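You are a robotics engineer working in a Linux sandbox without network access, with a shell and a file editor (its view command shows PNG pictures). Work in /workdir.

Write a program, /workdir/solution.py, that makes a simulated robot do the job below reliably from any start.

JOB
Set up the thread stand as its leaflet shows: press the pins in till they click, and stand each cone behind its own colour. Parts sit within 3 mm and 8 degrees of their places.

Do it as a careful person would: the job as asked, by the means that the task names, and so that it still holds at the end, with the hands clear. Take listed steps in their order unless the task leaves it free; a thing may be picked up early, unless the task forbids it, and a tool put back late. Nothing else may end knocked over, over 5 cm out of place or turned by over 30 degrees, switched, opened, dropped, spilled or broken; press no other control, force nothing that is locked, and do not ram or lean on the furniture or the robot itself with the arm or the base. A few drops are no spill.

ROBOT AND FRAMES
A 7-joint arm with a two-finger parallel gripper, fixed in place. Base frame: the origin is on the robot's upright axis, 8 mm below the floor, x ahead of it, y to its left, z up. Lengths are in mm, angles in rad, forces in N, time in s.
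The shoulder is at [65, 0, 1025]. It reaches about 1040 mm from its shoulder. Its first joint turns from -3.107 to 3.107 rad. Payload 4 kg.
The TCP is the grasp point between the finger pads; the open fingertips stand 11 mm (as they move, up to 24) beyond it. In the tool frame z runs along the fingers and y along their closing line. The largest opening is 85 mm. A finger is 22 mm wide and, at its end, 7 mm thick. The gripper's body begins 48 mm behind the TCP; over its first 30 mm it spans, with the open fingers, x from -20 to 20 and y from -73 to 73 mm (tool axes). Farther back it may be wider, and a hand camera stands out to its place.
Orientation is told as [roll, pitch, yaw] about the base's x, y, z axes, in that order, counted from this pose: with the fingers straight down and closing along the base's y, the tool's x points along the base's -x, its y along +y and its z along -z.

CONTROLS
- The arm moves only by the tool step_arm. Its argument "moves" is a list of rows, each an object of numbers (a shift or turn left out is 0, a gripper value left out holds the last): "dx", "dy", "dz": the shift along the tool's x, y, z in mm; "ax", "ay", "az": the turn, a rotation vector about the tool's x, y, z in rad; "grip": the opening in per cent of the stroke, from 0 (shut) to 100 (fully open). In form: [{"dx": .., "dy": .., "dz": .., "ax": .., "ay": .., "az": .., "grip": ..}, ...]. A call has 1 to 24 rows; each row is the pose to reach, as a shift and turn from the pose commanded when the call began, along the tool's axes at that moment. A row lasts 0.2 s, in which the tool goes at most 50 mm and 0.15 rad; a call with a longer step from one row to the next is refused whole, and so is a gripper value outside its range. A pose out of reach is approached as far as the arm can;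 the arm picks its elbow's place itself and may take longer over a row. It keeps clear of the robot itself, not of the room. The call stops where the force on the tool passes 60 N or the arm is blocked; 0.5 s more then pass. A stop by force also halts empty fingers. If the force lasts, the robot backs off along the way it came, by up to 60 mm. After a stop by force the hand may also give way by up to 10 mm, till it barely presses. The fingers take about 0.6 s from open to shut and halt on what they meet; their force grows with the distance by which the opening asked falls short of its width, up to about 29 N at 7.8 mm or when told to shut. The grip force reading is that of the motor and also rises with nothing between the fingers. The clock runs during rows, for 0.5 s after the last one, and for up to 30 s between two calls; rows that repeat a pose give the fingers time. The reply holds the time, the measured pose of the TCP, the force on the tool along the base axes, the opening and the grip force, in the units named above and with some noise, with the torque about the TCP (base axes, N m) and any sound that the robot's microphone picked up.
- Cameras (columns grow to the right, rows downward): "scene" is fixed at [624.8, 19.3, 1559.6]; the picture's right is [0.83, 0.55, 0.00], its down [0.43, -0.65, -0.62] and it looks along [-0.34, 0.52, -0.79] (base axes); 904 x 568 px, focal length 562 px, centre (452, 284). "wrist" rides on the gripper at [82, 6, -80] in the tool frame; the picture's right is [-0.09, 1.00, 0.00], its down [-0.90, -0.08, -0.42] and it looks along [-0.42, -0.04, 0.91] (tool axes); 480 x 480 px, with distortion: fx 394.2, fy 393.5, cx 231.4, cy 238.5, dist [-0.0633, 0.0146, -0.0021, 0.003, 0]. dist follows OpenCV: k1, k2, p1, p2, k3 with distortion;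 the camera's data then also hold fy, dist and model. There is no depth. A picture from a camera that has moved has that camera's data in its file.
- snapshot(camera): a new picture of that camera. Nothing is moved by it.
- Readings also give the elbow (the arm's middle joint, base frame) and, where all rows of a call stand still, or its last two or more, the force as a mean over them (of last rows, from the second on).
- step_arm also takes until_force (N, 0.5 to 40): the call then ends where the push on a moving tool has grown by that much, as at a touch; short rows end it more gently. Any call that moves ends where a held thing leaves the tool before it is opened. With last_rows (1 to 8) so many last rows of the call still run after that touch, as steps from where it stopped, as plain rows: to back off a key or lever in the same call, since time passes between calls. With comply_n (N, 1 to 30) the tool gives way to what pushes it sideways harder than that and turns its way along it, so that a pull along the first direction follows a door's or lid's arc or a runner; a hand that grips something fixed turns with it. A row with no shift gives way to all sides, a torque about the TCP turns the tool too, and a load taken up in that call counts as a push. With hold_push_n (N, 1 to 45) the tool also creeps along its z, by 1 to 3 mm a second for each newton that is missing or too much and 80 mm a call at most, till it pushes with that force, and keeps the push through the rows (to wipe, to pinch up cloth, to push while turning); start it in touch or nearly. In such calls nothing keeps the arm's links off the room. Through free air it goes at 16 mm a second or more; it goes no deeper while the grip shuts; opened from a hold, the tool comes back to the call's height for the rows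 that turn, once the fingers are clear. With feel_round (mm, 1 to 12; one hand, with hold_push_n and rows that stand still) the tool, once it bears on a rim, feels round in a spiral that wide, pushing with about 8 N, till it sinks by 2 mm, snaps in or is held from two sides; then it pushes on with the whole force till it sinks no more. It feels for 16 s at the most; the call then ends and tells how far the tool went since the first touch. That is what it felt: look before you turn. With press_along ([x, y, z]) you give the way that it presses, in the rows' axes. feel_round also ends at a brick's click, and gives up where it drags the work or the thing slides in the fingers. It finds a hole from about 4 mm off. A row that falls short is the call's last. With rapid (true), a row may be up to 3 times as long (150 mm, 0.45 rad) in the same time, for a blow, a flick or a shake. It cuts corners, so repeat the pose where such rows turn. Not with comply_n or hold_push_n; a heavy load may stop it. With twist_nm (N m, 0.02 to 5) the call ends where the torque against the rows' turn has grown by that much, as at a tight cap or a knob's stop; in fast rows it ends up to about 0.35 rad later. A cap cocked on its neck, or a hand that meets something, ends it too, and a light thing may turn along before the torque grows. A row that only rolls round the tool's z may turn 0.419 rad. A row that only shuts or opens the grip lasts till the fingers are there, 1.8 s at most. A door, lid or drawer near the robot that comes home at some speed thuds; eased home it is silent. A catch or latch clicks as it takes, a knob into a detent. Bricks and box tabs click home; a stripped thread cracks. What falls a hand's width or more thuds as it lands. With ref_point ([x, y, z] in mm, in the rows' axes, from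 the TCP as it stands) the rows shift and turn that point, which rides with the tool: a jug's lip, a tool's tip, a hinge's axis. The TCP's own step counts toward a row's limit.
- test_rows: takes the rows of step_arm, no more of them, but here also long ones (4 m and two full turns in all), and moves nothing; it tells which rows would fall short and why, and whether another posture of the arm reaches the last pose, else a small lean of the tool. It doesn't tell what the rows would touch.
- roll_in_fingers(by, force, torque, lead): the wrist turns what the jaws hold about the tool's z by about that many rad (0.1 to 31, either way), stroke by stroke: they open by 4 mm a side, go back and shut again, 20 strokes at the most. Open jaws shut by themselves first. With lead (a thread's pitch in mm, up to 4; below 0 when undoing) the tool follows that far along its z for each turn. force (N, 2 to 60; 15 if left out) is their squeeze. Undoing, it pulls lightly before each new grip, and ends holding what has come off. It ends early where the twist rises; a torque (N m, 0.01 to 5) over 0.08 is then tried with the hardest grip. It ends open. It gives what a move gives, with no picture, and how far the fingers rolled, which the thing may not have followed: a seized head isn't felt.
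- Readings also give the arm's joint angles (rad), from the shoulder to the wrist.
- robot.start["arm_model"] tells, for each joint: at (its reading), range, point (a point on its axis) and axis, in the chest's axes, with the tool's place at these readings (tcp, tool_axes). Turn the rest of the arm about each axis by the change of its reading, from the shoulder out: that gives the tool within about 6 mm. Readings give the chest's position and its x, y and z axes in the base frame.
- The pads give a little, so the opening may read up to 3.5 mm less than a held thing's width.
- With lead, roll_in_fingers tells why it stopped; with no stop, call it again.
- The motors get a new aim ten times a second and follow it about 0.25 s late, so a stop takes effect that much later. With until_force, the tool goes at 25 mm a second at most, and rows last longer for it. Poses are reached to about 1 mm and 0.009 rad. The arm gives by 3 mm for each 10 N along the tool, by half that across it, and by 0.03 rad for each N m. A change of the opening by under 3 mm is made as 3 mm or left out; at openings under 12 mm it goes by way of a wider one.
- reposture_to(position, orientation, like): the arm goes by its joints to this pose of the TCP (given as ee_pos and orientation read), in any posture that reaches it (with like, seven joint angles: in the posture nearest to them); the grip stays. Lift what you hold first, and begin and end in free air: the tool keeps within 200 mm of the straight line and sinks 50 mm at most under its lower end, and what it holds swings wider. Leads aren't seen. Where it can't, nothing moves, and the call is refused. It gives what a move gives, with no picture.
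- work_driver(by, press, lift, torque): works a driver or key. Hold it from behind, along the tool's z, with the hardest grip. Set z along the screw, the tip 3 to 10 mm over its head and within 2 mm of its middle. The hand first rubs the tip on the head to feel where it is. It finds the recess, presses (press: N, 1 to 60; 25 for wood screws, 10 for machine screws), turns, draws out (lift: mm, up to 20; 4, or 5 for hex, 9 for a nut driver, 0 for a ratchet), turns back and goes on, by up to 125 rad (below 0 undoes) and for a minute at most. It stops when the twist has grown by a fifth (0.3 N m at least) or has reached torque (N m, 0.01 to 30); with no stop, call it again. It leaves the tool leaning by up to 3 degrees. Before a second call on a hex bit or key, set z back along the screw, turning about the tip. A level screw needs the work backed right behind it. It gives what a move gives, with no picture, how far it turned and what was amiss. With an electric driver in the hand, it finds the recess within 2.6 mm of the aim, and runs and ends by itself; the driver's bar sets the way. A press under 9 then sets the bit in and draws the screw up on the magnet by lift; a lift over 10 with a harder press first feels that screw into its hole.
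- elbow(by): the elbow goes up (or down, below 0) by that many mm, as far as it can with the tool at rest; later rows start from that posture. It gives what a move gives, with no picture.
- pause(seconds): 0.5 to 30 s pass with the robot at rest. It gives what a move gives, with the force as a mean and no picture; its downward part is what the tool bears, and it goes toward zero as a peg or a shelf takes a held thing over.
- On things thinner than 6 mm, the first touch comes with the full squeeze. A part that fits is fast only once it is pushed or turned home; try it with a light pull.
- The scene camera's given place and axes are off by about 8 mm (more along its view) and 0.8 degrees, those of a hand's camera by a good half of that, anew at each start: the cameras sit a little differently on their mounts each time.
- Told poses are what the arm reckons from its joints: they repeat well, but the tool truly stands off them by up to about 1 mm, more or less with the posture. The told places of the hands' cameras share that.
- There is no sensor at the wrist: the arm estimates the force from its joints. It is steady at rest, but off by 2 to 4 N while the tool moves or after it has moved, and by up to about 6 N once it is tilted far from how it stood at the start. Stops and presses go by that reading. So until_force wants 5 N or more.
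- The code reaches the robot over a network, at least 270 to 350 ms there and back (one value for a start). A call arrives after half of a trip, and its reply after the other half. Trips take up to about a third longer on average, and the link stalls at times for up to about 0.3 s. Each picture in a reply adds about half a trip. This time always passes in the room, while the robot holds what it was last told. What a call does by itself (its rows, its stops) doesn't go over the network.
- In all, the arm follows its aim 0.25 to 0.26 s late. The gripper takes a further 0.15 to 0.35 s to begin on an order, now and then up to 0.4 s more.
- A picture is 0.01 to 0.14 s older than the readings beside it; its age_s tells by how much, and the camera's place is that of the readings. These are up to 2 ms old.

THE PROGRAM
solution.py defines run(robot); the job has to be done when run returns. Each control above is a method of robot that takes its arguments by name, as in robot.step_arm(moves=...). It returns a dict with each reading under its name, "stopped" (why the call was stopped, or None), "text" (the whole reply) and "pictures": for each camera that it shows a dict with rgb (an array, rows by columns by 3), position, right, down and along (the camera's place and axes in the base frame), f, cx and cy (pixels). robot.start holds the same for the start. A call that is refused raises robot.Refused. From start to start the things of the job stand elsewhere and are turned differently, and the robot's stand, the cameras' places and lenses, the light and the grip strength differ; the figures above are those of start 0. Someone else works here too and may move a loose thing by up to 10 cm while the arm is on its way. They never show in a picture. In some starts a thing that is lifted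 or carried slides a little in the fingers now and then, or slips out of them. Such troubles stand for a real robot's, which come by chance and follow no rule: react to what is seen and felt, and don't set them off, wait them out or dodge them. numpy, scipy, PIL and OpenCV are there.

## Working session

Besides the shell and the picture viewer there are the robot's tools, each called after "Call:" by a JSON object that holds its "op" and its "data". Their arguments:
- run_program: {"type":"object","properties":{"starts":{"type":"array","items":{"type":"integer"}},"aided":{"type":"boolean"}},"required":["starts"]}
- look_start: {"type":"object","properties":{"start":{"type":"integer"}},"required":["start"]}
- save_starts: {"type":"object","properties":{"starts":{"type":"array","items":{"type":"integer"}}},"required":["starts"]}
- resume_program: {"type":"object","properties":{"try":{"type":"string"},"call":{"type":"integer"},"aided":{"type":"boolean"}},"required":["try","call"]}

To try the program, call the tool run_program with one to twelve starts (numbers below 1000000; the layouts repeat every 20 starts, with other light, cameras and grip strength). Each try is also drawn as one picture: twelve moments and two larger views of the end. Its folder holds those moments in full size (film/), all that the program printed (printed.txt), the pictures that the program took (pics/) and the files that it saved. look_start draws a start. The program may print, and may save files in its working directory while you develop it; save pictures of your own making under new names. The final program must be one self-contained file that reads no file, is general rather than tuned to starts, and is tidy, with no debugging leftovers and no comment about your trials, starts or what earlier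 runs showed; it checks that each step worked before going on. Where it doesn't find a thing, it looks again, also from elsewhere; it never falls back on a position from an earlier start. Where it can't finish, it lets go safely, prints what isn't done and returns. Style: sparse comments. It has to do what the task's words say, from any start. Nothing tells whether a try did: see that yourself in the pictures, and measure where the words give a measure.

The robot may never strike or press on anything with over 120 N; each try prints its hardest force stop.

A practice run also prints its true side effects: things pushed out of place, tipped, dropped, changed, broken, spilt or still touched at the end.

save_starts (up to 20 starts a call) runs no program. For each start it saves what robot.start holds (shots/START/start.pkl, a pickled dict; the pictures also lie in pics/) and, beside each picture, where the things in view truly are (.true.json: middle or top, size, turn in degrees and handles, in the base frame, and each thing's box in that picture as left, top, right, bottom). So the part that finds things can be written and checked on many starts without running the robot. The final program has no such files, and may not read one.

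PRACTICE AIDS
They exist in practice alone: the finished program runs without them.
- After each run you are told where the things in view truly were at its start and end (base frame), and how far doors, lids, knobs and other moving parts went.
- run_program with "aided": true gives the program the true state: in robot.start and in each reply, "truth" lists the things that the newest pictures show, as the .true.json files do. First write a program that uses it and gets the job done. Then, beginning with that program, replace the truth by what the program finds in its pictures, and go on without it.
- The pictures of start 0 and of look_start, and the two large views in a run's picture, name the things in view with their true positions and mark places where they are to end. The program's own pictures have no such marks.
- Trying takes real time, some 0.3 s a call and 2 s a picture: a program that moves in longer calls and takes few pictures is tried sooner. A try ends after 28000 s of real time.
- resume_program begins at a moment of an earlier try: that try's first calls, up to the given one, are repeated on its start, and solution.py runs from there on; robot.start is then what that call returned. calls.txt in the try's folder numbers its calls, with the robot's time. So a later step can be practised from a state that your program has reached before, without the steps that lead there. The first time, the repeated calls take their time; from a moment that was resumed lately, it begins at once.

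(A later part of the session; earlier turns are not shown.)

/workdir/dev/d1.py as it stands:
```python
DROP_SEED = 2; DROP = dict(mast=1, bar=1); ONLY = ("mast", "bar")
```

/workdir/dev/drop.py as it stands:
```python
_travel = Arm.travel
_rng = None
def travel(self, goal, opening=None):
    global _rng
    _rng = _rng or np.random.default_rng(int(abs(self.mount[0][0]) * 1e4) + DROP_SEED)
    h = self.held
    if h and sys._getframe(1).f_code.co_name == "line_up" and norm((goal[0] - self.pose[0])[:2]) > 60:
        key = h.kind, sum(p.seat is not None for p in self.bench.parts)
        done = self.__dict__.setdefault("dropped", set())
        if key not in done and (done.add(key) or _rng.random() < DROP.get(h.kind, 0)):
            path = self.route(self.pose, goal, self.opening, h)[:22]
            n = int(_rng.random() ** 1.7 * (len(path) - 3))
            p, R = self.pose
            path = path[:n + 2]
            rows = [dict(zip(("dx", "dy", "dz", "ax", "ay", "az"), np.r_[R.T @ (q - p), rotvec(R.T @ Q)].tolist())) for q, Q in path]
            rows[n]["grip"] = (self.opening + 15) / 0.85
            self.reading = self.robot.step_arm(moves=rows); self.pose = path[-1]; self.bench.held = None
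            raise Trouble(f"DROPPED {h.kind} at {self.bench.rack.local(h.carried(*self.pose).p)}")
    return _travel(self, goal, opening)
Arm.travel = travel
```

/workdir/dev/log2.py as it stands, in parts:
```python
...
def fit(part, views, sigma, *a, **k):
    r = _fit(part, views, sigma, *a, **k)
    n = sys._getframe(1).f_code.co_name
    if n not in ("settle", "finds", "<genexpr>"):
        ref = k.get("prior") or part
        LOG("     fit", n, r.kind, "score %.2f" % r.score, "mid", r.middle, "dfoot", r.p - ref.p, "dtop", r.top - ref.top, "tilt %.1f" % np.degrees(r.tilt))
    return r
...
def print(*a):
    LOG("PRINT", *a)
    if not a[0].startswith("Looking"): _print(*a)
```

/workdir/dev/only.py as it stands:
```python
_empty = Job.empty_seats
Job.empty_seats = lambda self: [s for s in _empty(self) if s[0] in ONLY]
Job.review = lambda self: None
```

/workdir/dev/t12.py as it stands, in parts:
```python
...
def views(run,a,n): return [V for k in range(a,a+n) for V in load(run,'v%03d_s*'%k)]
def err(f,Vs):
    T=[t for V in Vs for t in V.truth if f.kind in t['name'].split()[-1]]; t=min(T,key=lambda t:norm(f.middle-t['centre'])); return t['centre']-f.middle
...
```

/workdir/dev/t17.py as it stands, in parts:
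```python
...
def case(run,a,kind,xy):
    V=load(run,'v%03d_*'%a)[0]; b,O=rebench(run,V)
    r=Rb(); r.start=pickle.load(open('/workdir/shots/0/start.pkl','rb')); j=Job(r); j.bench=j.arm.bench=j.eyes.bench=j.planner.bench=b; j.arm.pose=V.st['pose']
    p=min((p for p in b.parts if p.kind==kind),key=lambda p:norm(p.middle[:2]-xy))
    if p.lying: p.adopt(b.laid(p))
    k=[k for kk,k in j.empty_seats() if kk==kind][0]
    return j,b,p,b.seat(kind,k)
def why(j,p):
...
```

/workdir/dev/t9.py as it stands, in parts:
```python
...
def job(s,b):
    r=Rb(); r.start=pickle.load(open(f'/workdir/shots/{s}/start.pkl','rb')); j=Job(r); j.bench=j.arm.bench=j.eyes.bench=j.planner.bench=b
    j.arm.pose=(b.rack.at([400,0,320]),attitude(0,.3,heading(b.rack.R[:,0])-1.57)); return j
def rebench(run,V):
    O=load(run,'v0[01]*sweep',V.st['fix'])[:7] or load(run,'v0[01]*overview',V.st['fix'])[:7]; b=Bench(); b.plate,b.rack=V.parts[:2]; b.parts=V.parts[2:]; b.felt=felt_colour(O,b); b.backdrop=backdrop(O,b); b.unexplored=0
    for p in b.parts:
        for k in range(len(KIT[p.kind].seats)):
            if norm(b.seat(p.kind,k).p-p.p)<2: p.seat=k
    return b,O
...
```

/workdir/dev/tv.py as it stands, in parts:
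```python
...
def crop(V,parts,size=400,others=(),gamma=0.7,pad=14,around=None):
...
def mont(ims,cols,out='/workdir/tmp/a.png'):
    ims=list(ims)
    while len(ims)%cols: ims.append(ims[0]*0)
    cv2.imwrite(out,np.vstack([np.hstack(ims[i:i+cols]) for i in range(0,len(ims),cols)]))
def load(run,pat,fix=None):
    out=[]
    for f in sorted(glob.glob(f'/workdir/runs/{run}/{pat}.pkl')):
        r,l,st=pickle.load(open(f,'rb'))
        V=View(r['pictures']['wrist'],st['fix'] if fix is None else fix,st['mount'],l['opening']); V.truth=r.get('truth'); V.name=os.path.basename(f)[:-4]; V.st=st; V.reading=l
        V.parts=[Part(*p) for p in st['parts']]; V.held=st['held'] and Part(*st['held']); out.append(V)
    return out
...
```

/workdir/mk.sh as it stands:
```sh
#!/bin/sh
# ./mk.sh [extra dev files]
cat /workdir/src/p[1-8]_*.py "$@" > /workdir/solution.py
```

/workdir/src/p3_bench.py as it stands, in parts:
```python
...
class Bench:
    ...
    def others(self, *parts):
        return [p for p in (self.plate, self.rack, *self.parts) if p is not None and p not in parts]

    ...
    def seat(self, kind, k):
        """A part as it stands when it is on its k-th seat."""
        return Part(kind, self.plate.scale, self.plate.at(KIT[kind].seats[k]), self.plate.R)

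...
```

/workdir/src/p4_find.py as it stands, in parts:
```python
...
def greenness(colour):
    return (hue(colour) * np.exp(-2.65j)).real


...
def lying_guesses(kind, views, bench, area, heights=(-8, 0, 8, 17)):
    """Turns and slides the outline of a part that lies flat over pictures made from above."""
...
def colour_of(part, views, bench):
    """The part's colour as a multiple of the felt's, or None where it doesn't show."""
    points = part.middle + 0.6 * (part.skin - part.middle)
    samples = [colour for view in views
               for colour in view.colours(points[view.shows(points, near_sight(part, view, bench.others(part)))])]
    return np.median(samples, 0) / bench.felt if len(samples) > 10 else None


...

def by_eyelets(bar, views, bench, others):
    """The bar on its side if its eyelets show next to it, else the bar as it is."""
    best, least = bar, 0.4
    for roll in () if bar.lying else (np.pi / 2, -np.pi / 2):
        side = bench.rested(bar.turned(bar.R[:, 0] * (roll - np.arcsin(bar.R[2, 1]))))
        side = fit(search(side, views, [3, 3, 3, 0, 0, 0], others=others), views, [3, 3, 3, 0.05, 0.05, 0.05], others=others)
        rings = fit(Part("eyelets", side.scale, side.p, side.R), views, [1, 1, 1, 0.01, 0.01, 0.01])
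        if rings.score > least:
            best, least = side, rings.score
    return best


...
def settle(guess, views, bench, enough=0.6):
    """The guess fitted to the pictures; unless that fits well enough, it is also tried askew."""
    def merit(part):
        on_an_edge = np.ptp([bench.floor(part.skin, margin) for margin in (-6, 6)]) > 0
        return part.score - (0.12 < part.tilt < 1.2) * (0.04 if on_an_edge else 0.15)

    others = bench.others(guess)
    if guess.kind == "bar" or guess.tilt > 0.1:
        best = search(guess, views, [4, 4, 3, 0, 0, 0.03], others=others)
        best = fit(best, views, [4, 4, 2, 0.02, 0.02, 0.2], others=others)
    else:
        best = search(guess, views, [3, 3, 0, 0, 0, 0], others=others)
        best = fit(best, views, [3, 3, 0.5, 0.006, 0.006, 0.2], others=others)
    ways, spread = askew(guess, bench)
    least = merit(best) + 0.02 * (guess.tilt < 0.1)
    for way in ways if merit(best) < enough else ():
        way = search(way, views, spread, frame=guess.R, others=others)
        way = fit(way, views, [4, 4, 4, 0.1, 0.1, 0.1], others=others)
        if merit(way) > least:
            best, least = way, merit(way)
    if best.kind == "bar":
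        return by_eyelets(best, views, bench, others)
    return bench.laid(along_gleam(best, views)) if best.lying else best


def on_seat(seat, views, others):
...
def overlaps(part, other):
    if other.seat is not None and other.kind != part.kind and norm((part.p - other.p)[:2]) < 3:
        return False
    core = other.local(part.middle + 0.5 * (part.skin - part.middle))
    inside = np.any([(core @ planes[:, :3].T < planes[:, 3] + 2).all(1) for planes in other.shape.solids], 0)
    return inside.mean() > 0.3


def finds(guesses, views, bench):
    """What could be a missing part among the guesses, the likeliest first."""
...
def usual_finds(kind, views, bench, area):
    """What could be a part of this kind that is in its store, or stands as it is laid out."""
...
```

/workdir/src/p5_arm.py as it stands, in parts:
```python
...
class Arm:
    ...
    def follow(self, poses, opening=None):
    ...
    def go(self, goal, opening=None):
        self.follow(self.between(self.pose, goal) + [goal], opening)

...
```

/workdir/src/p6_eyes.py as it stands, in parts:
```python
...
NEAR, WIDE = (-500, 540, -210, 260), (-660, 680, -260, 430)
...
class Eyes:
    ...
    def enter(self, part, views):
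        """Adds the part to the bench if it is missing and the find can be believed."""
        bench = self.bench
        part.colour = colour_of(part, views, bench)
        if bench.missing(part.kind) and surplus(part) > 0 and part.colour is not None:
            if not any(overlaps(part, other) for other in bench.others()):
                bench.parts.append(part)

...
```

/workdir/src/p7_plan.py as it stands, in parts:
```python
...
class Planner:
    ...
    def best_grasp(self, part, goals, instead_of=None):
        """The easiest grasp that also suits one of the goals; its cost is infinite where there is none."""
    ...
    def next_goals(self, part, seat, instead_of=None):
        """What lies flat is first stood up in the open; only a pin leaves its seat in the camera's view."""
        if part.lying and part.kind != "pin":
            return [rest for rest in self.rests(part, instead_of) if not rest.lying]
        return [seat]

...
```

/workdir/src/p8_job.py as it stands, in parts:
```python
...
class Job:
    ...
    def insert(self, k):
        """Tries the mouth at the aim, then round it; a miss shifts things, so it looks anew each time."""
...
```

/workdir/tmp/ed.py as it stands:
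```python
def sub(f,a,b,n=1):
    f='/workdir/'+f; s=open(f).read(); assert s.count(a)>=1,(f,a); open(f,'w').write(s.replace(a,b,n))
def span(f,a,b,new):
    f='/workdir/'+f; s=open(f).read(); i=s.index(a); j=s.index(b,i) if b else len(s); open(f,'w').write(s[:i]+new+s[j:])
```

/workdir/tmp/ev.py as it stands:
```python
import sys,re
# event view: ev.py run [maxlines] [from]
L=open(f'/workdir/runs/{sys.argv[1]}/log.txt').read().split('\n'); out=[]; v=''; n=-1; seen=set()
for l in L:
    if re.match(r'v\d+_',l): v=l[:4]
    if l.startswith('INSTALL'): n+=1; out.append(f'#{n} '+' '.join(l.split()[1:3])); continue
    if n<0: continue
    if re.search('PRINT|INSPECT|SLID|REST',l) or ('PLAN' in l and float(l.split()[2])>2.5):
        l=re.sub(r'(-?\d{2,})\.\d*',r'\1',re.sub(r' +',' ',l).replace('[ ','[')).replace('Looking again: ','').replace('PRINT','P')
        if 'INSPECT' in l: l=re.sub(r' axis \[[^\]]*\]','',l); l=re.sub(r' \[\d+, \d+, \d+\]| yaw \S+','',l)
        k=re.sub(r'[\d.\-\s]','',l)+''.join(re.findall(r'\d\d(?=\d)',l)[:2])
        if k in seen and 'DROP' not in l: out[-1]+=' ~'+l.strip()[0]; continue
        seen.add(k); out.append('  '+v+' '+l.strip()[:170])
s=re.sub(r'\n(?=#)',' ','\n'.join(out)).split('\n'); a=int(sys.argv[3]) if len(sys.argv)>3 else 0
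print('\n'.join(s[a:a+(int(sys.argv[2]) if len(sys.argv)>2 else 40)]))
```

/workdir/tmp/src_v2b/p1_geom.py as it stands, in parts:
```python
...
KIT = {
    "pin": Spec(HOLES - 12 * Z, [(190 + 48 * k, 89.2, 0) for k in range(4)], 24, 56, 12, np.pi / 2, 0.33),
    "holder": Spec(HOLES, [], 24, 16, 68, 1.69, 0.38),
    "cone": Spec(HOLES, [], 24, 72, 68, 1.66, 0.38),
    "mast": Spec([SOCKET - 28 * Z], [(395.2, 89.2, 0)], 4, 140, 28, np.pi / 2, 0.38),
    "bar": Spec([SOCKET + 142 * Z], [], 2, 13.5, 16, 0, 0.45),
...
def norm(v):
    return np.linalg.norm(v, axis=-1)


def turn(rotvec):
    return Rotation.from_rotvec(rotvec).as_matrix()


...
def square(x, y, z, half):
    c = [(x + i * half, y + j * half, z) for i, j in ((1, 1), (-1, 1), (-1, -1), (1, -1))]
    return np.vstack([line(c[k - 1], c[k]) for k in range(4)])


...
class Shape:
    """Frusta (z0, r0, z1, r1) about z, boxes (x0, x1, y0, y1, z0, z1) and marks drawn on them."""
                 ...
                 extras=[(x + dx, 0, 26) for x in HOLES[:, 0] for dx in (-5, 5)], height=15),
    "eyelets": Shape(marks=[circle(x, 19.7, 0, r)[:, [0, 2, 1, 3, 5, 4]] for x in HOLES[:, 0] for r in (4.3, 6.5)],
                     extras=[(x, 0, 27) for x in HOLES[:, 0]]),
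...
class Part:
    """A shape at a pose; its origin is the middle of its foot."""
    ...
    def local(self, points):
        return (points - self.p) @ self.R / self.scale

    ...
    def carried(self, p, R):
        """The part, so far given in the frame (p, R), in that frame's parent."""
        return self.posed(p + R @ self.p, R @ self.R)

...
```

View /workdir/tmp/a.png

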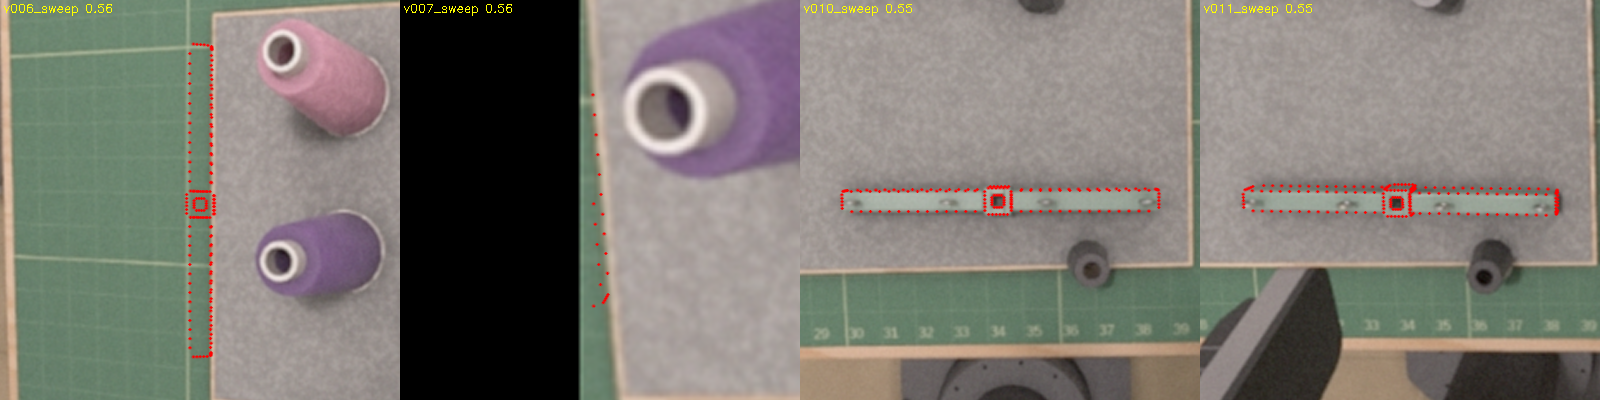

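```bash
cd /workdir && python - <<'EOF'
import sys; sys.path.insert(0,'/workdir/tmp')
from ed import *
sub('src/p1_geom.py','''    "eyelets": Shape(''','''    "hub": Shape(boxes=[(-9, 9, -9, 9, 0, 15)], marks=[square(0, 0, z, 4.1) for z in (0, 15)]),
    "eyelets": Shape(''')
EOF
cd dev; cat > sv.py <<'EOF'
from t12 import *
runs=sorted(os.path.basename(os.path.dirname(f)) for f in glob.glob('/workdir/runs/0*/v012_sweep.pkl'))
seen=set(); runs=[r for r in runs[::-1] if not (r[9:] in seen or seen.add(r[9:]))]
out=[]
for run in runs[int(sys.argv[1])::2]:
    try: V=load(run,'v013*')[0]
    except Exception: continue
    b,O=rebench(run,V); b.parts=[]; j=job(0,b)
    for kind in ("pin", "mast", "cone", "holder", "bar"):
        F=usual_finds(kind,O,b,NEAR)
        for f in F: j.eyes.enter(f,O)
        for f in F:
            c=colour_of(f,O,b); e=err(f,O); e[2]-=6*(kind=='bar')
            hub=fit(Part('hub',f.scale,f.p,f.R),O,[.5,.5,.5,.01,.01,.01]).score if kind=='bar' else 0
            out.append(dict(run=run,kind=kind,score=f.score,tilt=f.tilt,colour=c,err=e,entered=f in b.parts,over=any(overlaps(f,o) for o in b.others(f)),hub=hub,uv=b.rack.local(f.middle)))
    pickle.dump(out,open(f'/workdir/tmp/sv{sys.argv[1]}.pkl','wb'))
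EOF
cat > sv2.py <<'EOF'
from tv import *
D=sum((pickle.load(open(f'/workdir/tmp/sv{k}.pkl','rb')) for k in (0,1)),[])
print(len({d['run'] for d in D}),'surveys')
for kind in KIT:
    T=[d for d in D if d['kind']==kind and norm(d['err'])<5 and (d['entered'] or not d['over'])]; F=[d for d in D if d['kind']==kind and norm(d['err'])>=5 and not d['over']]
    print(kind,len(T),'true low',np.sort([d['score'] for d in T])[:5],'false high',np.sort([d['score'] for d in F])[::-1][:5],'maxerr',np.abs([d['err'] for d in T]).max(0),'max tilt %.2f'%max(d['tilt'] for d in T))
    for d in F:
        if d['entered']: print('  FALSE',d['run'],d['uv'].round(),round(d['score'],2),round(d['tilt'],2),d['err'])
    for r in sorted({d['run'] for d in D}):
        n=sum(d['entered'] for d in D if d['run']==r and d['kind']==kind)
        if n<len(KIT[kind].seats): print('  MISSING',r)
for name,fn in (('hub',lambda d:d['hub']),('green',lambda d:greenness(d['colour'])),('mean',lambda d:d['colour'].mean())):
    t=np.sort([fn(d) for d in T]); f=np.sort([fn(d) for d in F if d['score']>.35]); np.set_printoptions(precision=3); print(name,t[:4],t[-4:],'false',f[:4],f[-4:])
EOF
export OMP_NUM_THREADS=1; (timeout 560 python sv.py 0 & timeout 560 python sv.py 1; wait); python sv2.py
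```

```text
14 surveys
pin 56 true low [0.43 0.45 0.45 0.45 0.46] false high [0.42 0.38 0.38 0.38 0.38] maxerr [1.52 2.43 1.78] max tilt 0.01
holder 55 true low [0.63 0.64 0.66 0.67 0.67] false high [0.43 0.37 0.32 0.3  0.3 ] maxerr [1.13 1.78 3.03] max tilt 0.42
  MISSING 027_start203
cone 56 true low [0.53 0.54 0.56 0.57 0.57] false high [0.35 0.34 0.33 0.33 0.32] maxerr [2.63 2.27 1.92] max tilt 0.02
mast 14 true low [0.53 0.53 0.54 0.56 0.57] false high [0.43 0.41 0.39 0.38 0.37] maxerr [1.52 1.7  3.33] max tilt 0.01
bar 14 true low [0.55 0.6  0.6  0.62 0.63] false high [0.56 0.41 0.41 0.4  0.39] maxerr [1.14 1.31 2.97] max tilt 0.05
  FALSE 028_start222 [-433.    5.    8.] 0.56 0.5 [ 363.82 -608.45   -1.1 ]
hub [0.57  0.576 0.585 0.599] [0.655 0.657 0.659 0.676] false [0.22  0.224 0.238 0.243] [0.301 0.31  0.318 0.327]
green [0.032 0.036 0.036 0.038] [0.045 0.047 0.048 0.054] false [0.078 0.08  0.086 0.088] [0.103 0.108 0.117 0.12 ]
mean [0.866 0.871 0.891 0.931] [1.046 1.108 1.124 1.248] false [0.67  0.676 0.684 0.709] [0.81  0.81  0.815 0.819]
```

```bash
cd /workdir && python - <<'EOF'
import sys; sys.path.insert(0,'/workdir/tmp')
from ed import *
sub('src/p4_find.py','''    if best.kind == "bar":
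        return by_eyelets(best, views, bench, others)
''','''    if best.kind == "bar":
        best = by_eyelets(best, views, bench, others)
        best.score = min(best.score, detail_score("hub", best, views) + 0.05)
        return best
''')
sub('src/p4_find.py','''        rings = fit(Part("eyelets", side.scale, side.p, side.R), views, [1, 1, 1, 0.01, 0.01, 0.01])
        if rings.score > least:
            best, least = side, rings.score
''','''        score = detail_score("eyelets", side, views)
        if score > least:
            best, least = side, score
''')
sub('src/p4_find.py','''def by_eyelets(''','''def detail_score(detail, part, views):
    return fit(Part(detail, part.scale, part.p, part.R), views, [1, 1, 1, 0.01, 0.01, 0.01]).score


def by_eyelets(''')
EOF
cd dev; cat > t26.py <<'EOF'
from t17 import *
run='028_start220'; j,b,p,seat=case(run,38,'bar',(434,241)) if 0 else (None,)*4
Vs=[V for k in (35,36,37) for V in load(run,'v%03d*'%k)]; b,O=rebench(run,Vs[0]); j=job(0,b); P=j.planner
F=finds(lying_guesses('bar',views(run,28,7),b,(200,500,-250,0))[:2],views(run,28,7),b); p=settle(F[0],Vs,b,1); b.parts.append(p)
print(p.score,detail_score('hub',p,Vs),p.R.T@b.rack.R,b.rack.local(p.middle),err(p,Vs))
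why(j,p); G=P.next_goals(p,b.seat('bar',0)); print(len(G))
b.parts=[o for o in b.parts if o.kind in('bar','mast')];  G=P.next_goals(p,b.seat('bar',0)); print(len(G),P.best_grasp(p,G).cost)
mont([crop(V,[p],400,pad=25) for V in Vs],3)
EOF
OMP_NUM_THREADS=1 python t26.py
```

```text
0.6224201318976389 0.5724201318976389 [[ 0.69  0.72 -0.02]
 [-0.12  0.14  0.98]
 [ 0.71 -0.67  0.19]] [ 360.64 -129.05    8.15] [-0.86 -3.92  0.96]
bar [ 361. -129.    8.] [ 0.71 -0.67  0.19] {'self gap0': 2, 'self': 2, '': 50, ' strain': 4, ' strain gap0': 2}
    9.2 0 7.5 13 28 [ 0.14 -0.13 -0.98]
    10.2 0 4.0 13 21 [ 0.14 -0.13 -0.98]
    9.2 0.24 7.5 13 28 [ 0.14 -0.13 -0.98]
0
8 3.6828204259507467
```

View /workdir/tmp/a.png

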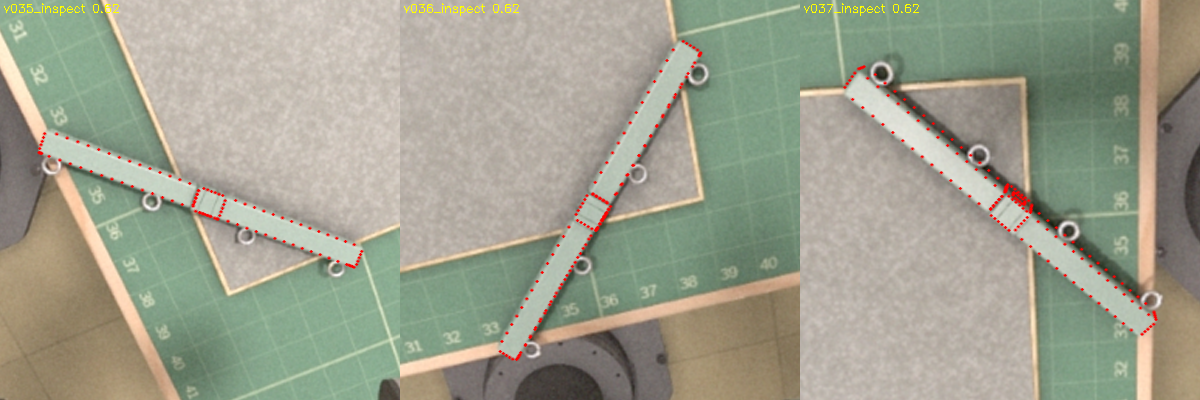

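```bash
cd /workdir && grep "v035" -A9 runs/028_start221/log.txt | cut -c1-260; python - <<'EOF'
import sys; sys.path.insert(0,'/workdir/tmp')
from ed import *
sub('dev/drop.py','''            p, R = self.pose
            path = path[:n + 2]''','''            if h.kind == "bar" and globals().get("ROLL"):
                self.follow(path[:n + 1]); p, R = self.pose
                self.go((p + 30 * Z, R)); p, R = self.pose
                ax = h.carried(p, R).R[:, 0]
                end = min([(p, turn(ax * a) @ R) for a in (ROLL, -ROLL)], key=self.strain)
                self.go(end); path = [self.pose] * 4; n = 1
            p, R = self.pose
            path = path[:n + 2]''')
EOF
echo 'DROP_SEED = 2; DROP = dict(pin=.25, bar=1); ONLY = ("pin", "mast", "bar"); ROLL = 1.0' > dev/d1.py; ./mk.sh dev/log.py dev/log2.py dev/drop.py dev/only.py dev/d1.py; python -c "import solution"; rm -f log.txt
```

```text
v035_check_loose
     fit check_loose bar score 0.48 mid [567.78 237.6  759.28] dfoot [-0.59 -0.44  0.2 ] dtop [-0.58 -0.44  0.2 ] tilt 3.3
   follow<go<pick 2  t310.4 p[572.3, 228.4, 833.6] o[-0.077, -0.73, 2.454] e[0.22 0.02 0.32] F[-0.5, 2.7, -0.8] w24.4 j [ 0.25  1.14  0.35  0.92 -0.83  1.7  -0.58]  
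   touch<pick<install 15 {'until_force': 8} t314.3 p[573.5, 230.5, 781.2] o[-0.077, -0.73, 2.454] e[-0.6  -0.09 -0.17] F[0.5, 3.3, -0.9] w24.4 j [ 0.24  1.22  0.33  0.92 -0.83  1.63 -0.55]  
   grip<pick<install 3  t316.2 p[573.6, 230.5, 781.7] o[-0.079, -0.73, 2.454] e[-0.5  -0.09  0.33] F[0.5, 3.4, -0.6] w17.7 j [ 0.24  1.22  0.33  0.92 -0.83  1.63 -0.55]  
   follow<rise<pick 4  t318.1 p[571.7, 228.5, 826.2] o[-0.077, -0.73, 2.454] e[0. 0. 0.] F[-1.3, 2.9, -0.9] w0.0 j [ 0.24  1.15  0.33  0.93 -0.81  1.68 -0.58] stopped in row 4: the held thing left the tool; the commanded pose is now the measured one 
PRINT Looking again: the bar slipped out of the fingers.
   follow<rise<free_hand 6  t320.2 p[569.6, 226.2, 886.0] o[-0.079, -0.73, 2.454] e[ 0.22  0.24 -0.1 ] F[0.4, 2.2, 0.8] w0.0 j [ 0.24  1.06  0.32  0.91 -0.79  1.76 -0.64]  
   follow<travel<travel 10  t323.1 p[568.9, 226.2, 916.5] o[0.0, 0.0, 2.423] e[-0.55  0.17  0.43] F[0.8, 1.0, -0.7] w0.0 j [ 0.74  0.74  0.62  1.3  -0.43  1.23 -0.83]  
   follow<travel<travel 22  t328.4 p[111.8, 634.5, 1046.5] o[-0.002, 0.298, -2.372] e[-0.88 -0.36 -0.22] F[1.0, 1.1, -0.6] w0.0 j [ 1.72  0.66  0.28  0.97  0.03  1.31 -0.75]  
```

Call:
{"op": "run_program", "data": {"starts": [220,221,222,229], "aided": true}}

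```text
start 220: the program ran to its end; ended at 451 s after 183 calls; force stops 0; side effects: none; picture: runs/029_start220/film.png
truly, at the start (base frame, mm): cone holder middle [179.0, 503.0, 770.0], turned -151.0 degrees; pink thread cone middle [90.0, 840.0, 807.0], turned 155.0 degrees; cone holder middle [305.0, 661.0, 770.0], turned 97.0 degrees; teal thread cone middle [101.0, 687.0, 807.0], turned 127.0 degrees; cone holder middle [574.0, 471.0, 766.0], turned 94.0 degrees; orange thread cone middle [179.0, 741.0, 807.0], turned 145.0 degrees; cone holder middle [531.0, 372.0, 770.0], turned 50.0 degrees; purple thread cone middle [29.0, 745.0, 807.0], turned -81.0 degrees; square mast middle [588.0, 346.0, 842.0], turned -28.0 degrees; guide bar middle [438.0, 275.0, 768.0], turned -4.0 degrees; cone pin middle [466.0, 496.0, 793.0], turned 55.0 degrees; cone pin middle [498.0, 465.0, 793.0], turned 26.0 degrees; cone pin middle [529.0, 434.0, 793.0], turned -31.0 degrees; cone pin middle [561.0, 402.0, 793.0], turned 9.0 degrees
truly, at the end (base frame, mm): cone holder middle [179.0, 503.0, 770.0], turned -151.0 degrees; pink thread cone middle [90.0, 840.0, 807.0], turned 155.0 degrees; cone holder middle [305.0, 661.0, 770.0], turned 97.0 degrees; teal thread cone middle [101.0, 687.0, 807.0], turned 127.0 degrees; cone holder middle [574.0, 471.0, 766.0], turned 94.0 degrees; orange thread cone middle [179.0, 741.0, 807.0], turned 145.0 degrees; cone holder middle [474.0, 427.0, 770.0], turned -24.0 degrees; purple thread cone middle [29.0, 745.0, 807.0], turned -81.0 degrees; square mast middle [307.0, 587.0, 859.0], turned 46.0 degrees; guide bar middle [307.0, 587.0, 943.0], turned -44.0 degrees; cone pin middle [208.0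, 618.0, 798.0], turned 70.0 degrees; cone pin middle [252.0, 575.0, 798.0], turned 41.0 degrees; cone pin middle [295.0, 531.0, 799.0], turned -31.0 degrees; cone pin middle [338.0, 488.0, 798.0], turned 8.0 degrees; thread stand base middle [281.0, 561.0, 777.0], turned -45.0 degrees; thread stand project board middle [282.0, 561.0, 766.0], turned -45.0 degrees
The thread stand is set up.

start 221: the program ran to its end; ended at 594 s after 230 calls; force stops 0; side effects: none; picture: runs/029_start221/film.png
truly, at the start (base frame, mm): cone holder middle [418.0, 557.0, 760.0], turned 44.0 degrees; pink thread cone middle [153.0, 740.0, 806.0], turned 163.0 degrees; cone holder middle [440.0, 485.0, 767.0], turned 132.0 degrees; teal thread cone middle [151.0, 551.0, 806.0], turned 37.0 degrees; cone holder middle [636.0, 327.0, 764.0], turned -2.0 degrees; orange thread cone middle [231.0, 650.0, 806.0], turned -70.0 degrees; cone holder middle [493.0, 101.0, 767.0], turned -104.0 degrees; purple thread cone middle [68.0, 670.0, 806.0], turned -99.0 degrees; square mast middle [650.0, 226.0, 842.0], turned -43.0 degrees; guide bar middle [589.0, 222.0, 766.0], turned -40.0 degrees; cone pin middle [513.0, 367.0, 791.0], turned -26.0 degrees; cone pin middle [545.0, 334.0, 791.0], turned 137.0 degrees; cone pin middle [577.0, 301.0, 791.0], turned -142.0 degrees; cone pin middle [609.0, 268.0, 791.0], turned 10.0 degrees; thread stand base middle [325.0, 438.0, 775.0], turned -46.0 degrees; thread stand project board middle [325.0, 438.0, 763.0], turned -46.0 degrees
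truly, at the end (base frame, mm): cone holder middle [418.0, 557.0, 760.0], turned 44.0 degrees; pink thread cone middle [153.0, 740.0, 806.0], turned 163.0 degrees; cone holder middle [440.0, 485.0, 767.0], turned 132.0 degrees; teal thread cone middle [151.0, 551.0, 806.0], turned 37.0 degrees; cone holder middle [636.0, 327.0, 764.0], turned -2.0 degrees; orange thread cone middle [231.0, 650.0, 806.0], turned -70.0 degrees; cone holder middle [493.0, 101.0, 767.0], turned -104.0 degrees; purple thread cone middle [68.0, 670.0, 806.0], turned -99.0 degrees; square mast middle [352.0, 465.0, 859.0], turned -47.0 degrees; guide bar middle [352.0, 465.0, 946.0], turned -46.0 degrees; cone pin middle [250.0, 498.0, 797.0], turned -27.0 degrees; cone pin middle [294.0, 452.0, 797.0], turned 137.0 degrees; cone pin middle [338.0, 407.0, 797.0], turned -128.0 degrees; cone pin middle [382.0, 362.0, 797.0], turned -6.0 degrees; thread stand base middle [325.0, 438.0, 775.0], turned -46.0 degrees; thread stand project board middle [325.0, 438.0, 763.0], turned -46.0 degrees
The thread stand is set up.

start 222: the program ran to its end; ended at 492 s after 208 calls; force stops 0; side effects: cones bar is still touched; picture: runs/029_start222/film.png
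truly, at the start (base frame, mm): cone holder middle [584.0, 214.0, 761.0], turned -6.0 degrees; pink thread cone middle [152.0, 842.0, 807.0], turned -175.0 degrees; cone holder middle [490.0, 534.0, 761.0], turned -162.0 degrees; teal thread cone middle [112.0, 688.0, 807.0], turned 150.0 degrees; cone holder middle [398.0, 196.0, 769.0], turned 33.0 degrees; orange thread cone middle [232.0, 770.0, 807.0], turned -5.0 degrees; cone holder middle [522.0, 330.0, 769.0], turned -79.0 degrees; purple thread cone middle [73.0, 780.0, 807.0], turned 43.0 degrees; square mast middle [587.0, 324.0, 844.0], turned 124.0 degrees; guide bar middle [396.0, 269.0, 767.0], turned -53.0 degrees; cone pin middle [468.0, 456.0, 793.0], turned -88.0 degrees; cone pin middle [497.0, 419.0, 793.0], turned -150.0 degrees; cone pin middle [526.0, 383.0, 793.0], turned -127.0 degrees; cone pin middle [554.0, 347.0, 793.0], turned 93.0 degrees; thread stand project board middle [287.0, 546.0, 765.0], turned -52.0 degrees; thread stand base middle [287.0, 546.0, 776.0], turned -52.0 degrees
truly, at the end (base frame, mm): cone holder middle [584.0, 214.0, 761.0], turned -6.0 degrees; pink thread cone middle [152.0, 842.0, 807.0], turned -175.0 degrees; cone holder middle [490.0, 534.0, 761.0], turned -162.0 degrees; teal thread cone middle [112.0, 688.0, 807.0], turned 150.0 degrees; cone holder middle [398.0, 196.0, 769.0], turned 33.0 degrees; orange thread cone middle [232.0, 770.0, 807.0], turned -5.0 degrees; cone holder middle [522.0, 330.0, 769.0], turned -79.0 degrees; purple thread cone middle [73.0, 780.0, 807.0], turned 43.0 degrees; square mast middle [317.0, 570.0, 861.0], turned 128.0 degrees; guide bar middle [418.0, 279.0, 896.0], turned -57.0 degrees; cone pin middle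 [218.0, 614.0, 799.0], turned -139.0 degrees; cone pin middle [258.0, 564.0, 799.0], turned 46.0 degrees; cone pin middle [297.0, 514.0, 799.0], turned -96.0 degrees; cone pin middle [337.0, 464.0, 799.0], turned 96.0 degrees; thread stand project board middle [287.0, 546.0, 765.0], turned -52.0 degrees; thread stand base middle [287.0, 546.0, 776.0], turned -52.0 degrees
Stopped: too many tries. Not in place: 1 x bar.

start 229: the program ran to its end; ended at 908 s after 345 calls; force stops 0; side effects: none; picture: runs/029_start229/film.png
truly, at the start (base frame, mm): cone holder middle [288.0, 485.0, 768.0], turned -19.0 degrees; pink thread cone middle [237.0, 814.0, 806.0], turned -133.0 degrees; cone holder middle [442.0, 270.0, 768.0], turned -157.0 degrees; teal thread cone middle [220.0, 628.0, 806.0], turned 37.0 degrees; cone holder middle [573.0, 289.0, 768.0], turned -99.0 degrees; orange thread cone middle [298.0, 710.0, 806.0], turned 154.0 degrees; cone holder middle [701.0, 245.0, 768.0], turned 148.0 degrees; purple thread cone middle [157.0, 741.0, 806.0], turned 15.0 degrees; square mast middle [715.0, 291.0, 842.0], turned 131.0 degrees; guide bar middle [514.0, 263.0, 766.0], turned 116.0 degrees; cone pin middle [586.0, 438.0, 792.0], turned -83.0 degrees; cone pin middle [616.0, 404.0, 792.0], turned -19.0 degrees; cone pin middle [646.0, 369.0, 792.0], turned 75.0 degrees; cone pin middle [676.0, 335.0, 792.0], turned -175.0 degrees; thread stand base middle [402.0, 519.0, 775.0], turned -49.0 degrees; thread stand project board middle [402.0, 519.0, 764.0], turned -49.0 degrees
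truly, at the end (base frame, mm): cone holder middle [288.0, 485.0, 768.0], turned -19.0 degrees; pink thread cone middle [237.0, 814.0, 806.0], turned -133.0 degrees; cone holder middle [442.0, 270.0, 768.0], turned -157.0 degrees; teal thread cone middle [220.0, 628.0, 806.0], turned 37.0 degrees; cone holder middle [573.0, 289.0, 768.0], turned -99.0 degrees; orange thread cone middle [298.0, 710.0, 806.0], turned 154.0 degrees; cone holder middle [701.0, 245.0, 768.0], turned 148.0 degrees; purple thread cone middle [157.0, 741.0, 806.0], turned 15.0 degrees; square mast middle [430.0, 544.0, 859.0], turned 131.0 degrees; guide bar middle [431.0, 544.0, 946.0], turned -49.0 degrees; cone pin middle [331.0, 582.0, 797.0], turned -83.0 degrees; cone pin middle [373.0, 535.0, 797.0], turned -20.0 degrees; cone pin middle [414.0, 487.0, 797.0], turned -21.0 degrees; cone pin middle [455.0, 440.0, 797.0], turned -175.0 degrees; thread stand base middle [402.0, 519.0, 775.0], turned -49.0 degrees; thread stand project board middle [402.0, 519.0, 764.0], turned -49.0 degrees
The thread stand is set up.
```

```bash
cd /workdir && ls && ls runs | tail -12 && python tmp/ev.py 029_start222 120
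```

```text
dev
mk.sh
pics
runs
shots
solution.py
src
start0
tmp
027_start216
027_start218
028_start220
028_start221
028_start222
028_start224
028_start225
028_start227
029_start220
029_start221
029_start222
029_start229
#0 pin 0
  v013 P DROPPED pin at [-8.85 18 96].
  v023 INSPECT pin [251 515 780] s0.38 tilt 84 => pin [249 515 776] s0.42 tilt 90 tilt 90 truth-mine [0.32 -0.14 -0.41] #1 pin 0
  v023 PLAN cost 3.87 w 9.6/24 toolz [-0.67 0.03 -0.74] uv [1.73 -51 22]
  v025 HOLD SLID fit check_held pin score 0.46 [-33 0. 60] -> [-36 0.04 65] axis [0.74 0. -0.67] -> [0.72 -0. -0.7 ] [220, 613, 855] tilt 178 yaw -140 truth-mine [0.16 -0.47 4.7 #2 pin 1
  v027 P DROPPED pin at [-32 -13 96].
  v037 INSPECT pin [231 579 776] s0.33 tilt 89 => pin [230 580 776] s0.36 tilt 90 tilt 90 truth-mine [-0.05 -0.32 0.51] #3 pin 1 ~P #4 pin 2 #5 pin 3 #6 mast 0 #7 bar 0
  v047 P the arm did not get there (out of reach, approached as far as the arm can). ~P ~P ~P ~P ~P ~P ~P
  v047 P Stopped: too many tries. Not in place: 1 x bar.
```

```bash
cd /workdir && cat src/p8_job.py
```

```text
HOPS = [r * turn(Z * 2 * np.pi * k / n) @ X for r, n in ((0, 2), (0.9, 5), (1.8, 8)) for k in range(n)]
SUPPORTS = {"holder": "pin", "bar": "mast"}
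PATIENCE = 8


class Job:
    def __init__(self, robot):
        self.bench = Bench()
        self.arm = Arm(robot, self.bench)
        self.eyes, self.planner = Eyes(self.arm), Planner(self.arm)

    def empty_seats(self):
        """The seats still to fill, in the leaflet's order; inner cones go before outer ones."""
        return [(kind, k) for kind, spec in KIT.items()
                for k in ((1, 2, 3, 0) if kind == "cone" else range(len(spec.seats))) if not self.bench.seated(kind, k)]

    def cones_by_dot(self):
        cones = [part for part in self.bench.parts if part.kind == "cone"]
        if self.bench.missing("cone"):
            return {}
        return {k: cones[i] for k, i in pair_colours(self.eyes.dots, [cone.colour for cone in cones])}

    def choose(self):
        """The next part and its seat: first what has fallen on the plate, then what has most room."""
        bench, (kind, k) = self.bench, self.empty_seats()[0]
        pairs = [(part, k) for part in bench.loose() if part.kind == kind]
        if kind == "cone":
            pairs = [(cone, k) for k, cone in self.cones_by_dot().items() if cone.seat is None]
        if not pairs:
            raise Trouble(f"a {kind} is missing")

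        def crowding(part):
            return sum(1 / (1 + norm(part.p - other.p)) ** 2 for other in bench.parts if other is not part)

        return min(pairs, key=lambda pair: (not over(PLATE, bench.plate.local(pair[0].skin)).any(),
                                            pair[1] != k, crowding(pair[0])))

    def shove(self, part):
        """Pushes a part that the fingers cannot get round out into the open."""
        arm = self.arm
        start, end = self.planner.best_stroke(part)
        back = 5 * unit(start[0] - end[0])
        arm.grip(0)
        arm.travel(raised(start, APPROACH))
        if arm.touch(start, 8) > 4:
            raise Trouble(f"the fingers met something beside the {part.kind}")
        arm.touch(end, 8, slow=0)
        arm.go((arm.pose[0] + back, end[1]))
        part.adopt(self.bench.rested(part.posed(part.p + arm.pose[0] - start[0], part.R)))
        arm.rise(APPROACH)
        part.adopt(self.eyes.close_look(part)[0])

    def approach(self, part, seat):
        """Brings the open fingers over the part; gives the grasp and where it leads."""
        for tries in range(6):
            plan = self.planner.plan(part, seat)
            if not plan:
                self.shove(part)
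                continue
            grasp, goals = plan
            self.arm.travel(backed(grasp.pose, APPROACH), grasp.opening)
            seen = self.eyes.check_loose(part)
            shift, Q = norm(seen.middle - part.middle), seen.R @ part.R.T
            pose = seen.p + Q @ (grasp.pose[0] - part.p), Q @ grasp.pose[1]
            part.adopt(seen)
            if shift < 2.5 + tries:
                return grasp._replace(pose=pose), goals
        raise Trouble(f"the hand cannot get at the {part.kind}")

    def pick(self, part, grasp):
        arm, bench = self.arm, self.bench
        arm.go(backed(grasp.pose, APPROACH - 8))
        if arm.touch(grasp.pose, 8) > 4:
            raise Trouble(f"the fingers met something on their way to the {part.kind}")
        arm.grip(0)
        held = between_pads(part.seen_from(*arm.measured))
        if not 0.9 * grasp.width - 1.5 < arm.opening < np.ptp(held.skin[:, 1]) + 2.5:
            arm.grip(grasp.opening)
            raise Trouble(f"the fingers missed the {part.kind}")
        bench.parts.remove(part)
        bench.held = held
        arm.rise(45)

    def release(self):
        self.bench.held = None
        self.arm.grip(self.arm.opening + PLAY)
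        self.arm.rise(APPROACH + 15)

    def set_down(self, rests):
        """Puts the held part down in the easiest of these ways."""
        arm, bench = self.arm, self.bench
        self.eyes.check_held(arm.snap())
        _, pose, rest = self.planner.best_put(arm.held, rests, arm.opening)
        if not pose:
            rest = arm.held.carried(*arm.pose)
            rest = bench.rested(rest.posed(bench.clearing(rest) + rest.p - rest.middle, rest.R))
            pose = rest.p - arm.pose[1] @ arm.held.p, arm.pose[1]
        arm.travel(raised(pose, HOVER))
        arm.touch(raised(pose, -8), 6)
        if not rest.lying:
            rest = rest.nudged(np.r_[0, 0, 0, swing(rest.R[:, 2], Z)], min(rest.skin, key=lambda point: point[2]))
        rest = bench.rested(rest)
        bench.parts.append(rest)
        self.release()
        rest.adopt(self.eyes.close_look(rest)[0])

    def line_up(self, k):
        """Holds the part over its seat and measures both; gives the tool at the mouth and at home."""
        arm, bench = self.arm, self.bench
        kind, travel = arm.held.kind, KIT[arm.held.kind].travel
        for _ in range(3):
            planned = arm.held
            pose = self.planner.best_put(planned, [bench.seat(kind, k)], arm.opening).pose
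            if not pose:
                raise Trouble(f"the {kind} cannot be brought to its seat as it is held")
            hover = raised(pose, travel + HOVER)
            if kind in ("mast", "bar") or kind == "holder" and planned.R[0, 2] > 0.2:
                # Straight above it, the part would hide its seat from the camera.
                hover = min([(hover[0] + d * hover[1][:, 1], hover[1]) for d in (22, -22)], key=arm.strain)
            arm.travel(hover)
            view = arm.snap()
            load = self.eyes.check_held(view)
            held = load.seen_from(*view.tool)
            if norm(held.skin - planned.skin).max() < 5:
                break
        if not self.eyes.check_plate([view], load):
            self.eyes.seek()
            raise Trouble("the stand's base is not where it was")
        seat, support = bench.seat(kind, k), bench.seated(SUPPORTS.get(kind), k)
        mouth = seat.at(Z * travel)
        if support:
            others = bench.others(support) + [load]
            seen = search(support, [view], [0, 0, 0, 0.04, 0.04, 0], support.p, others=others)
            seen = fit(seen, [view], [0.5, 0.5, 0.15, 0.03, 0.03, 0.01], support.p, others=others, prior=support)
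            if kind == "bar" and seen.score < FAINT:
                support.seat = None
                raise Trouble("the mast has left its place")
            mouth = seen.top if seen.score > FAINT else support.top
        R = pose[1] @ turn(swing(held.R[:, 2], planned.R[:, 2]))
        return [(foot - R @ held.p, R) for foot in (mouth, seat.p)]

    def press_in(self, entry, home):
        """Tells whether the pin went into its hole; a weak grip may leave it short of the click."""
        entered = self.arm.press(entry[0][2] - 3, most=18) < entry[0][2] - 2.5
        if entered:
            self.arm.press(home[0][2] - 2)
        return entered

    def slide_on(self, entry, home):
        """Tells whether the part went in at the mouth and on down to its seat."""
        pushes = (8, 2.5), (12, 2.5), (18, 2 + 0.1 * (entry[0][2] - home[0][2]))
        entered = self.arm.measured[0][2] < entry[0][2] - 5
        return entered and any(self.arm.touch(raised(home, -4), force) < 4 + slack for force, slack in pushes)

    def insert(self, k):
        """Tries the mouth at the aim, then round it; a miss shifts things, so it looks anew each time."""
        arm = self.arm
        finish = self.press_in if arm.held.kind == "pin" else self.slide_on
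        for offset in HOPS:
            entry, home = [(p + share * offset, R) for (p, R), share in zip(self.line_up(k), (1, 0.5))]
            arm.go(raised(entry, HOVER - 10))
            if arm.touch(raised(entry, 4), 8, slow=0) < 3:
                arm.touch(raised(entry, -8), 6)
                if finish(entry, home):
                    return self.release()
            arm.go(raised(arm.pose, max(10, entry[0][2] + 15 - arm.pose[0][2])))
        raise Trouble(f"the {arm.held.kind} did not go onto its seat")

    def press_home(self, k):
        """Presses a pin that stands in its hole with the shut fingertips."""
        arm, bench = self.arm, self.bench
        seat = bench.seat("pin", k)
        pin = on_seat(seat, self.eyes.inspect(seat), bench.others())
        if pin.score < FAINT or pin.p[2] > seat.p[2] + 11:
            raise Trouble("the pin is not in its hole")
        bench.parts.append(pin)
        under = Part("pin", pin.scale, Z * (fingertip(0) + norm(pin.top - pin.p)), DOWN)
        pose = self.planner.best_put(under, [seat], 0, pin).pose
        if not pose:
            raise Trouble("the hand cannot get at the pin")
        arm.grip(0)
        arm.travel(raised(pose, 25))
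        arm.touch(raised(pose, -3), 6)
        arm.press(pose[0][2] - 2.5)
        proud = arm.pose[0][2] - pose[0][2]
        arm.rise(APPROACH)
        if not arm.clicked and abs(proud) > 1.5:
            raise Trouble("the pin does not click home")
        bench.parts.remove(pin)

    def install(self, part, k):
        bench, seat = self.bench, self.bench.seat(part.kind, k)
        self.arm.clicked = False
        if sits(part, seat):
            bench.parts.remove(part)
        else:
            grasp, goals = self.approach(part, seat)
            self.pick(part, grasp)
            if seat not in goals:
                return self.set_down(goals)
            self.insert(k)
        if part.kind == "pin" and not self.arm.clicked:
            self.press_home(k)
        clicked = part.kind == "pin" and self.arm.clicked
        if not (clicked or self.eyes.check_seated(part.kind, k, [self.arm.snap()])):
            if not self.eyes.check_seated(part.kind, k, self.eyes.inspect(seat)):
                raise Trouble(f"the {part.kind} does not sit in its place")
        part.adopt(seat)
        part.seat = k
        bench.parts.append(part)

    def review(self):
        """Looks at all that still shows of the finished stand."""
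        bench = self.bench
        views = self.eyes.sweep(((-60, 0, 1), (60, 0, 1.6)))
        self.eyes.check_plate(views)
        for part in bench.parts:
            if part.kind in ("cone", "bar") and not self.eyes.check_seated(part.kind, part.seat, views):
                part.seat = None
                raise Trouble(f"the {part.kind} has left its place")

    def free_hand(self):
        """Backs off, and puts down whatever is held."""
        arm = self.arm
        arm.rise(APPROACH)
        if arm.held:
            self.set_down(self.planner.rests(arm.held.carried(*arm.pose)))
        with contextlib.suppress(Trouble):
            arm.travel(arm.straightened(arm.pose))

    def assemble(self):
        self.eyes.survey()
        tries, unsure = Counter(), False
        while self.empty_seats():
            left = len(self.empty_seats())
            tries[left] += 1
            if tries[left] > PATIENCE:
                raise Trouble("too many tries")
            try:
                if unsure:
                    self.free_hand()
                    self.eyes.seek()
                    unsure = False
                self.install(*self.choose())
                if not self.empty_seats():
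                    self.review()
            except Trouble as trouble:
                print(f"Looking again: {trouble}.")
                unsure = True


def run(robot):
    job = Job(robot)
    try:
        job.assemble()
        print("The thread stand is set up.")
    except (Trouble, robot.Refused) as trouble:
        with contextlib.suppress(Trouble, robot.Refused):
            job.free_hand()
        left = Counter(kind for kind, _ in job.empty_seats())
        print(f"Stopped: {trouble}. Not in place: " + ", ".join(f"{n} x {kind}" for kind, n in left.items()) + ".")
```

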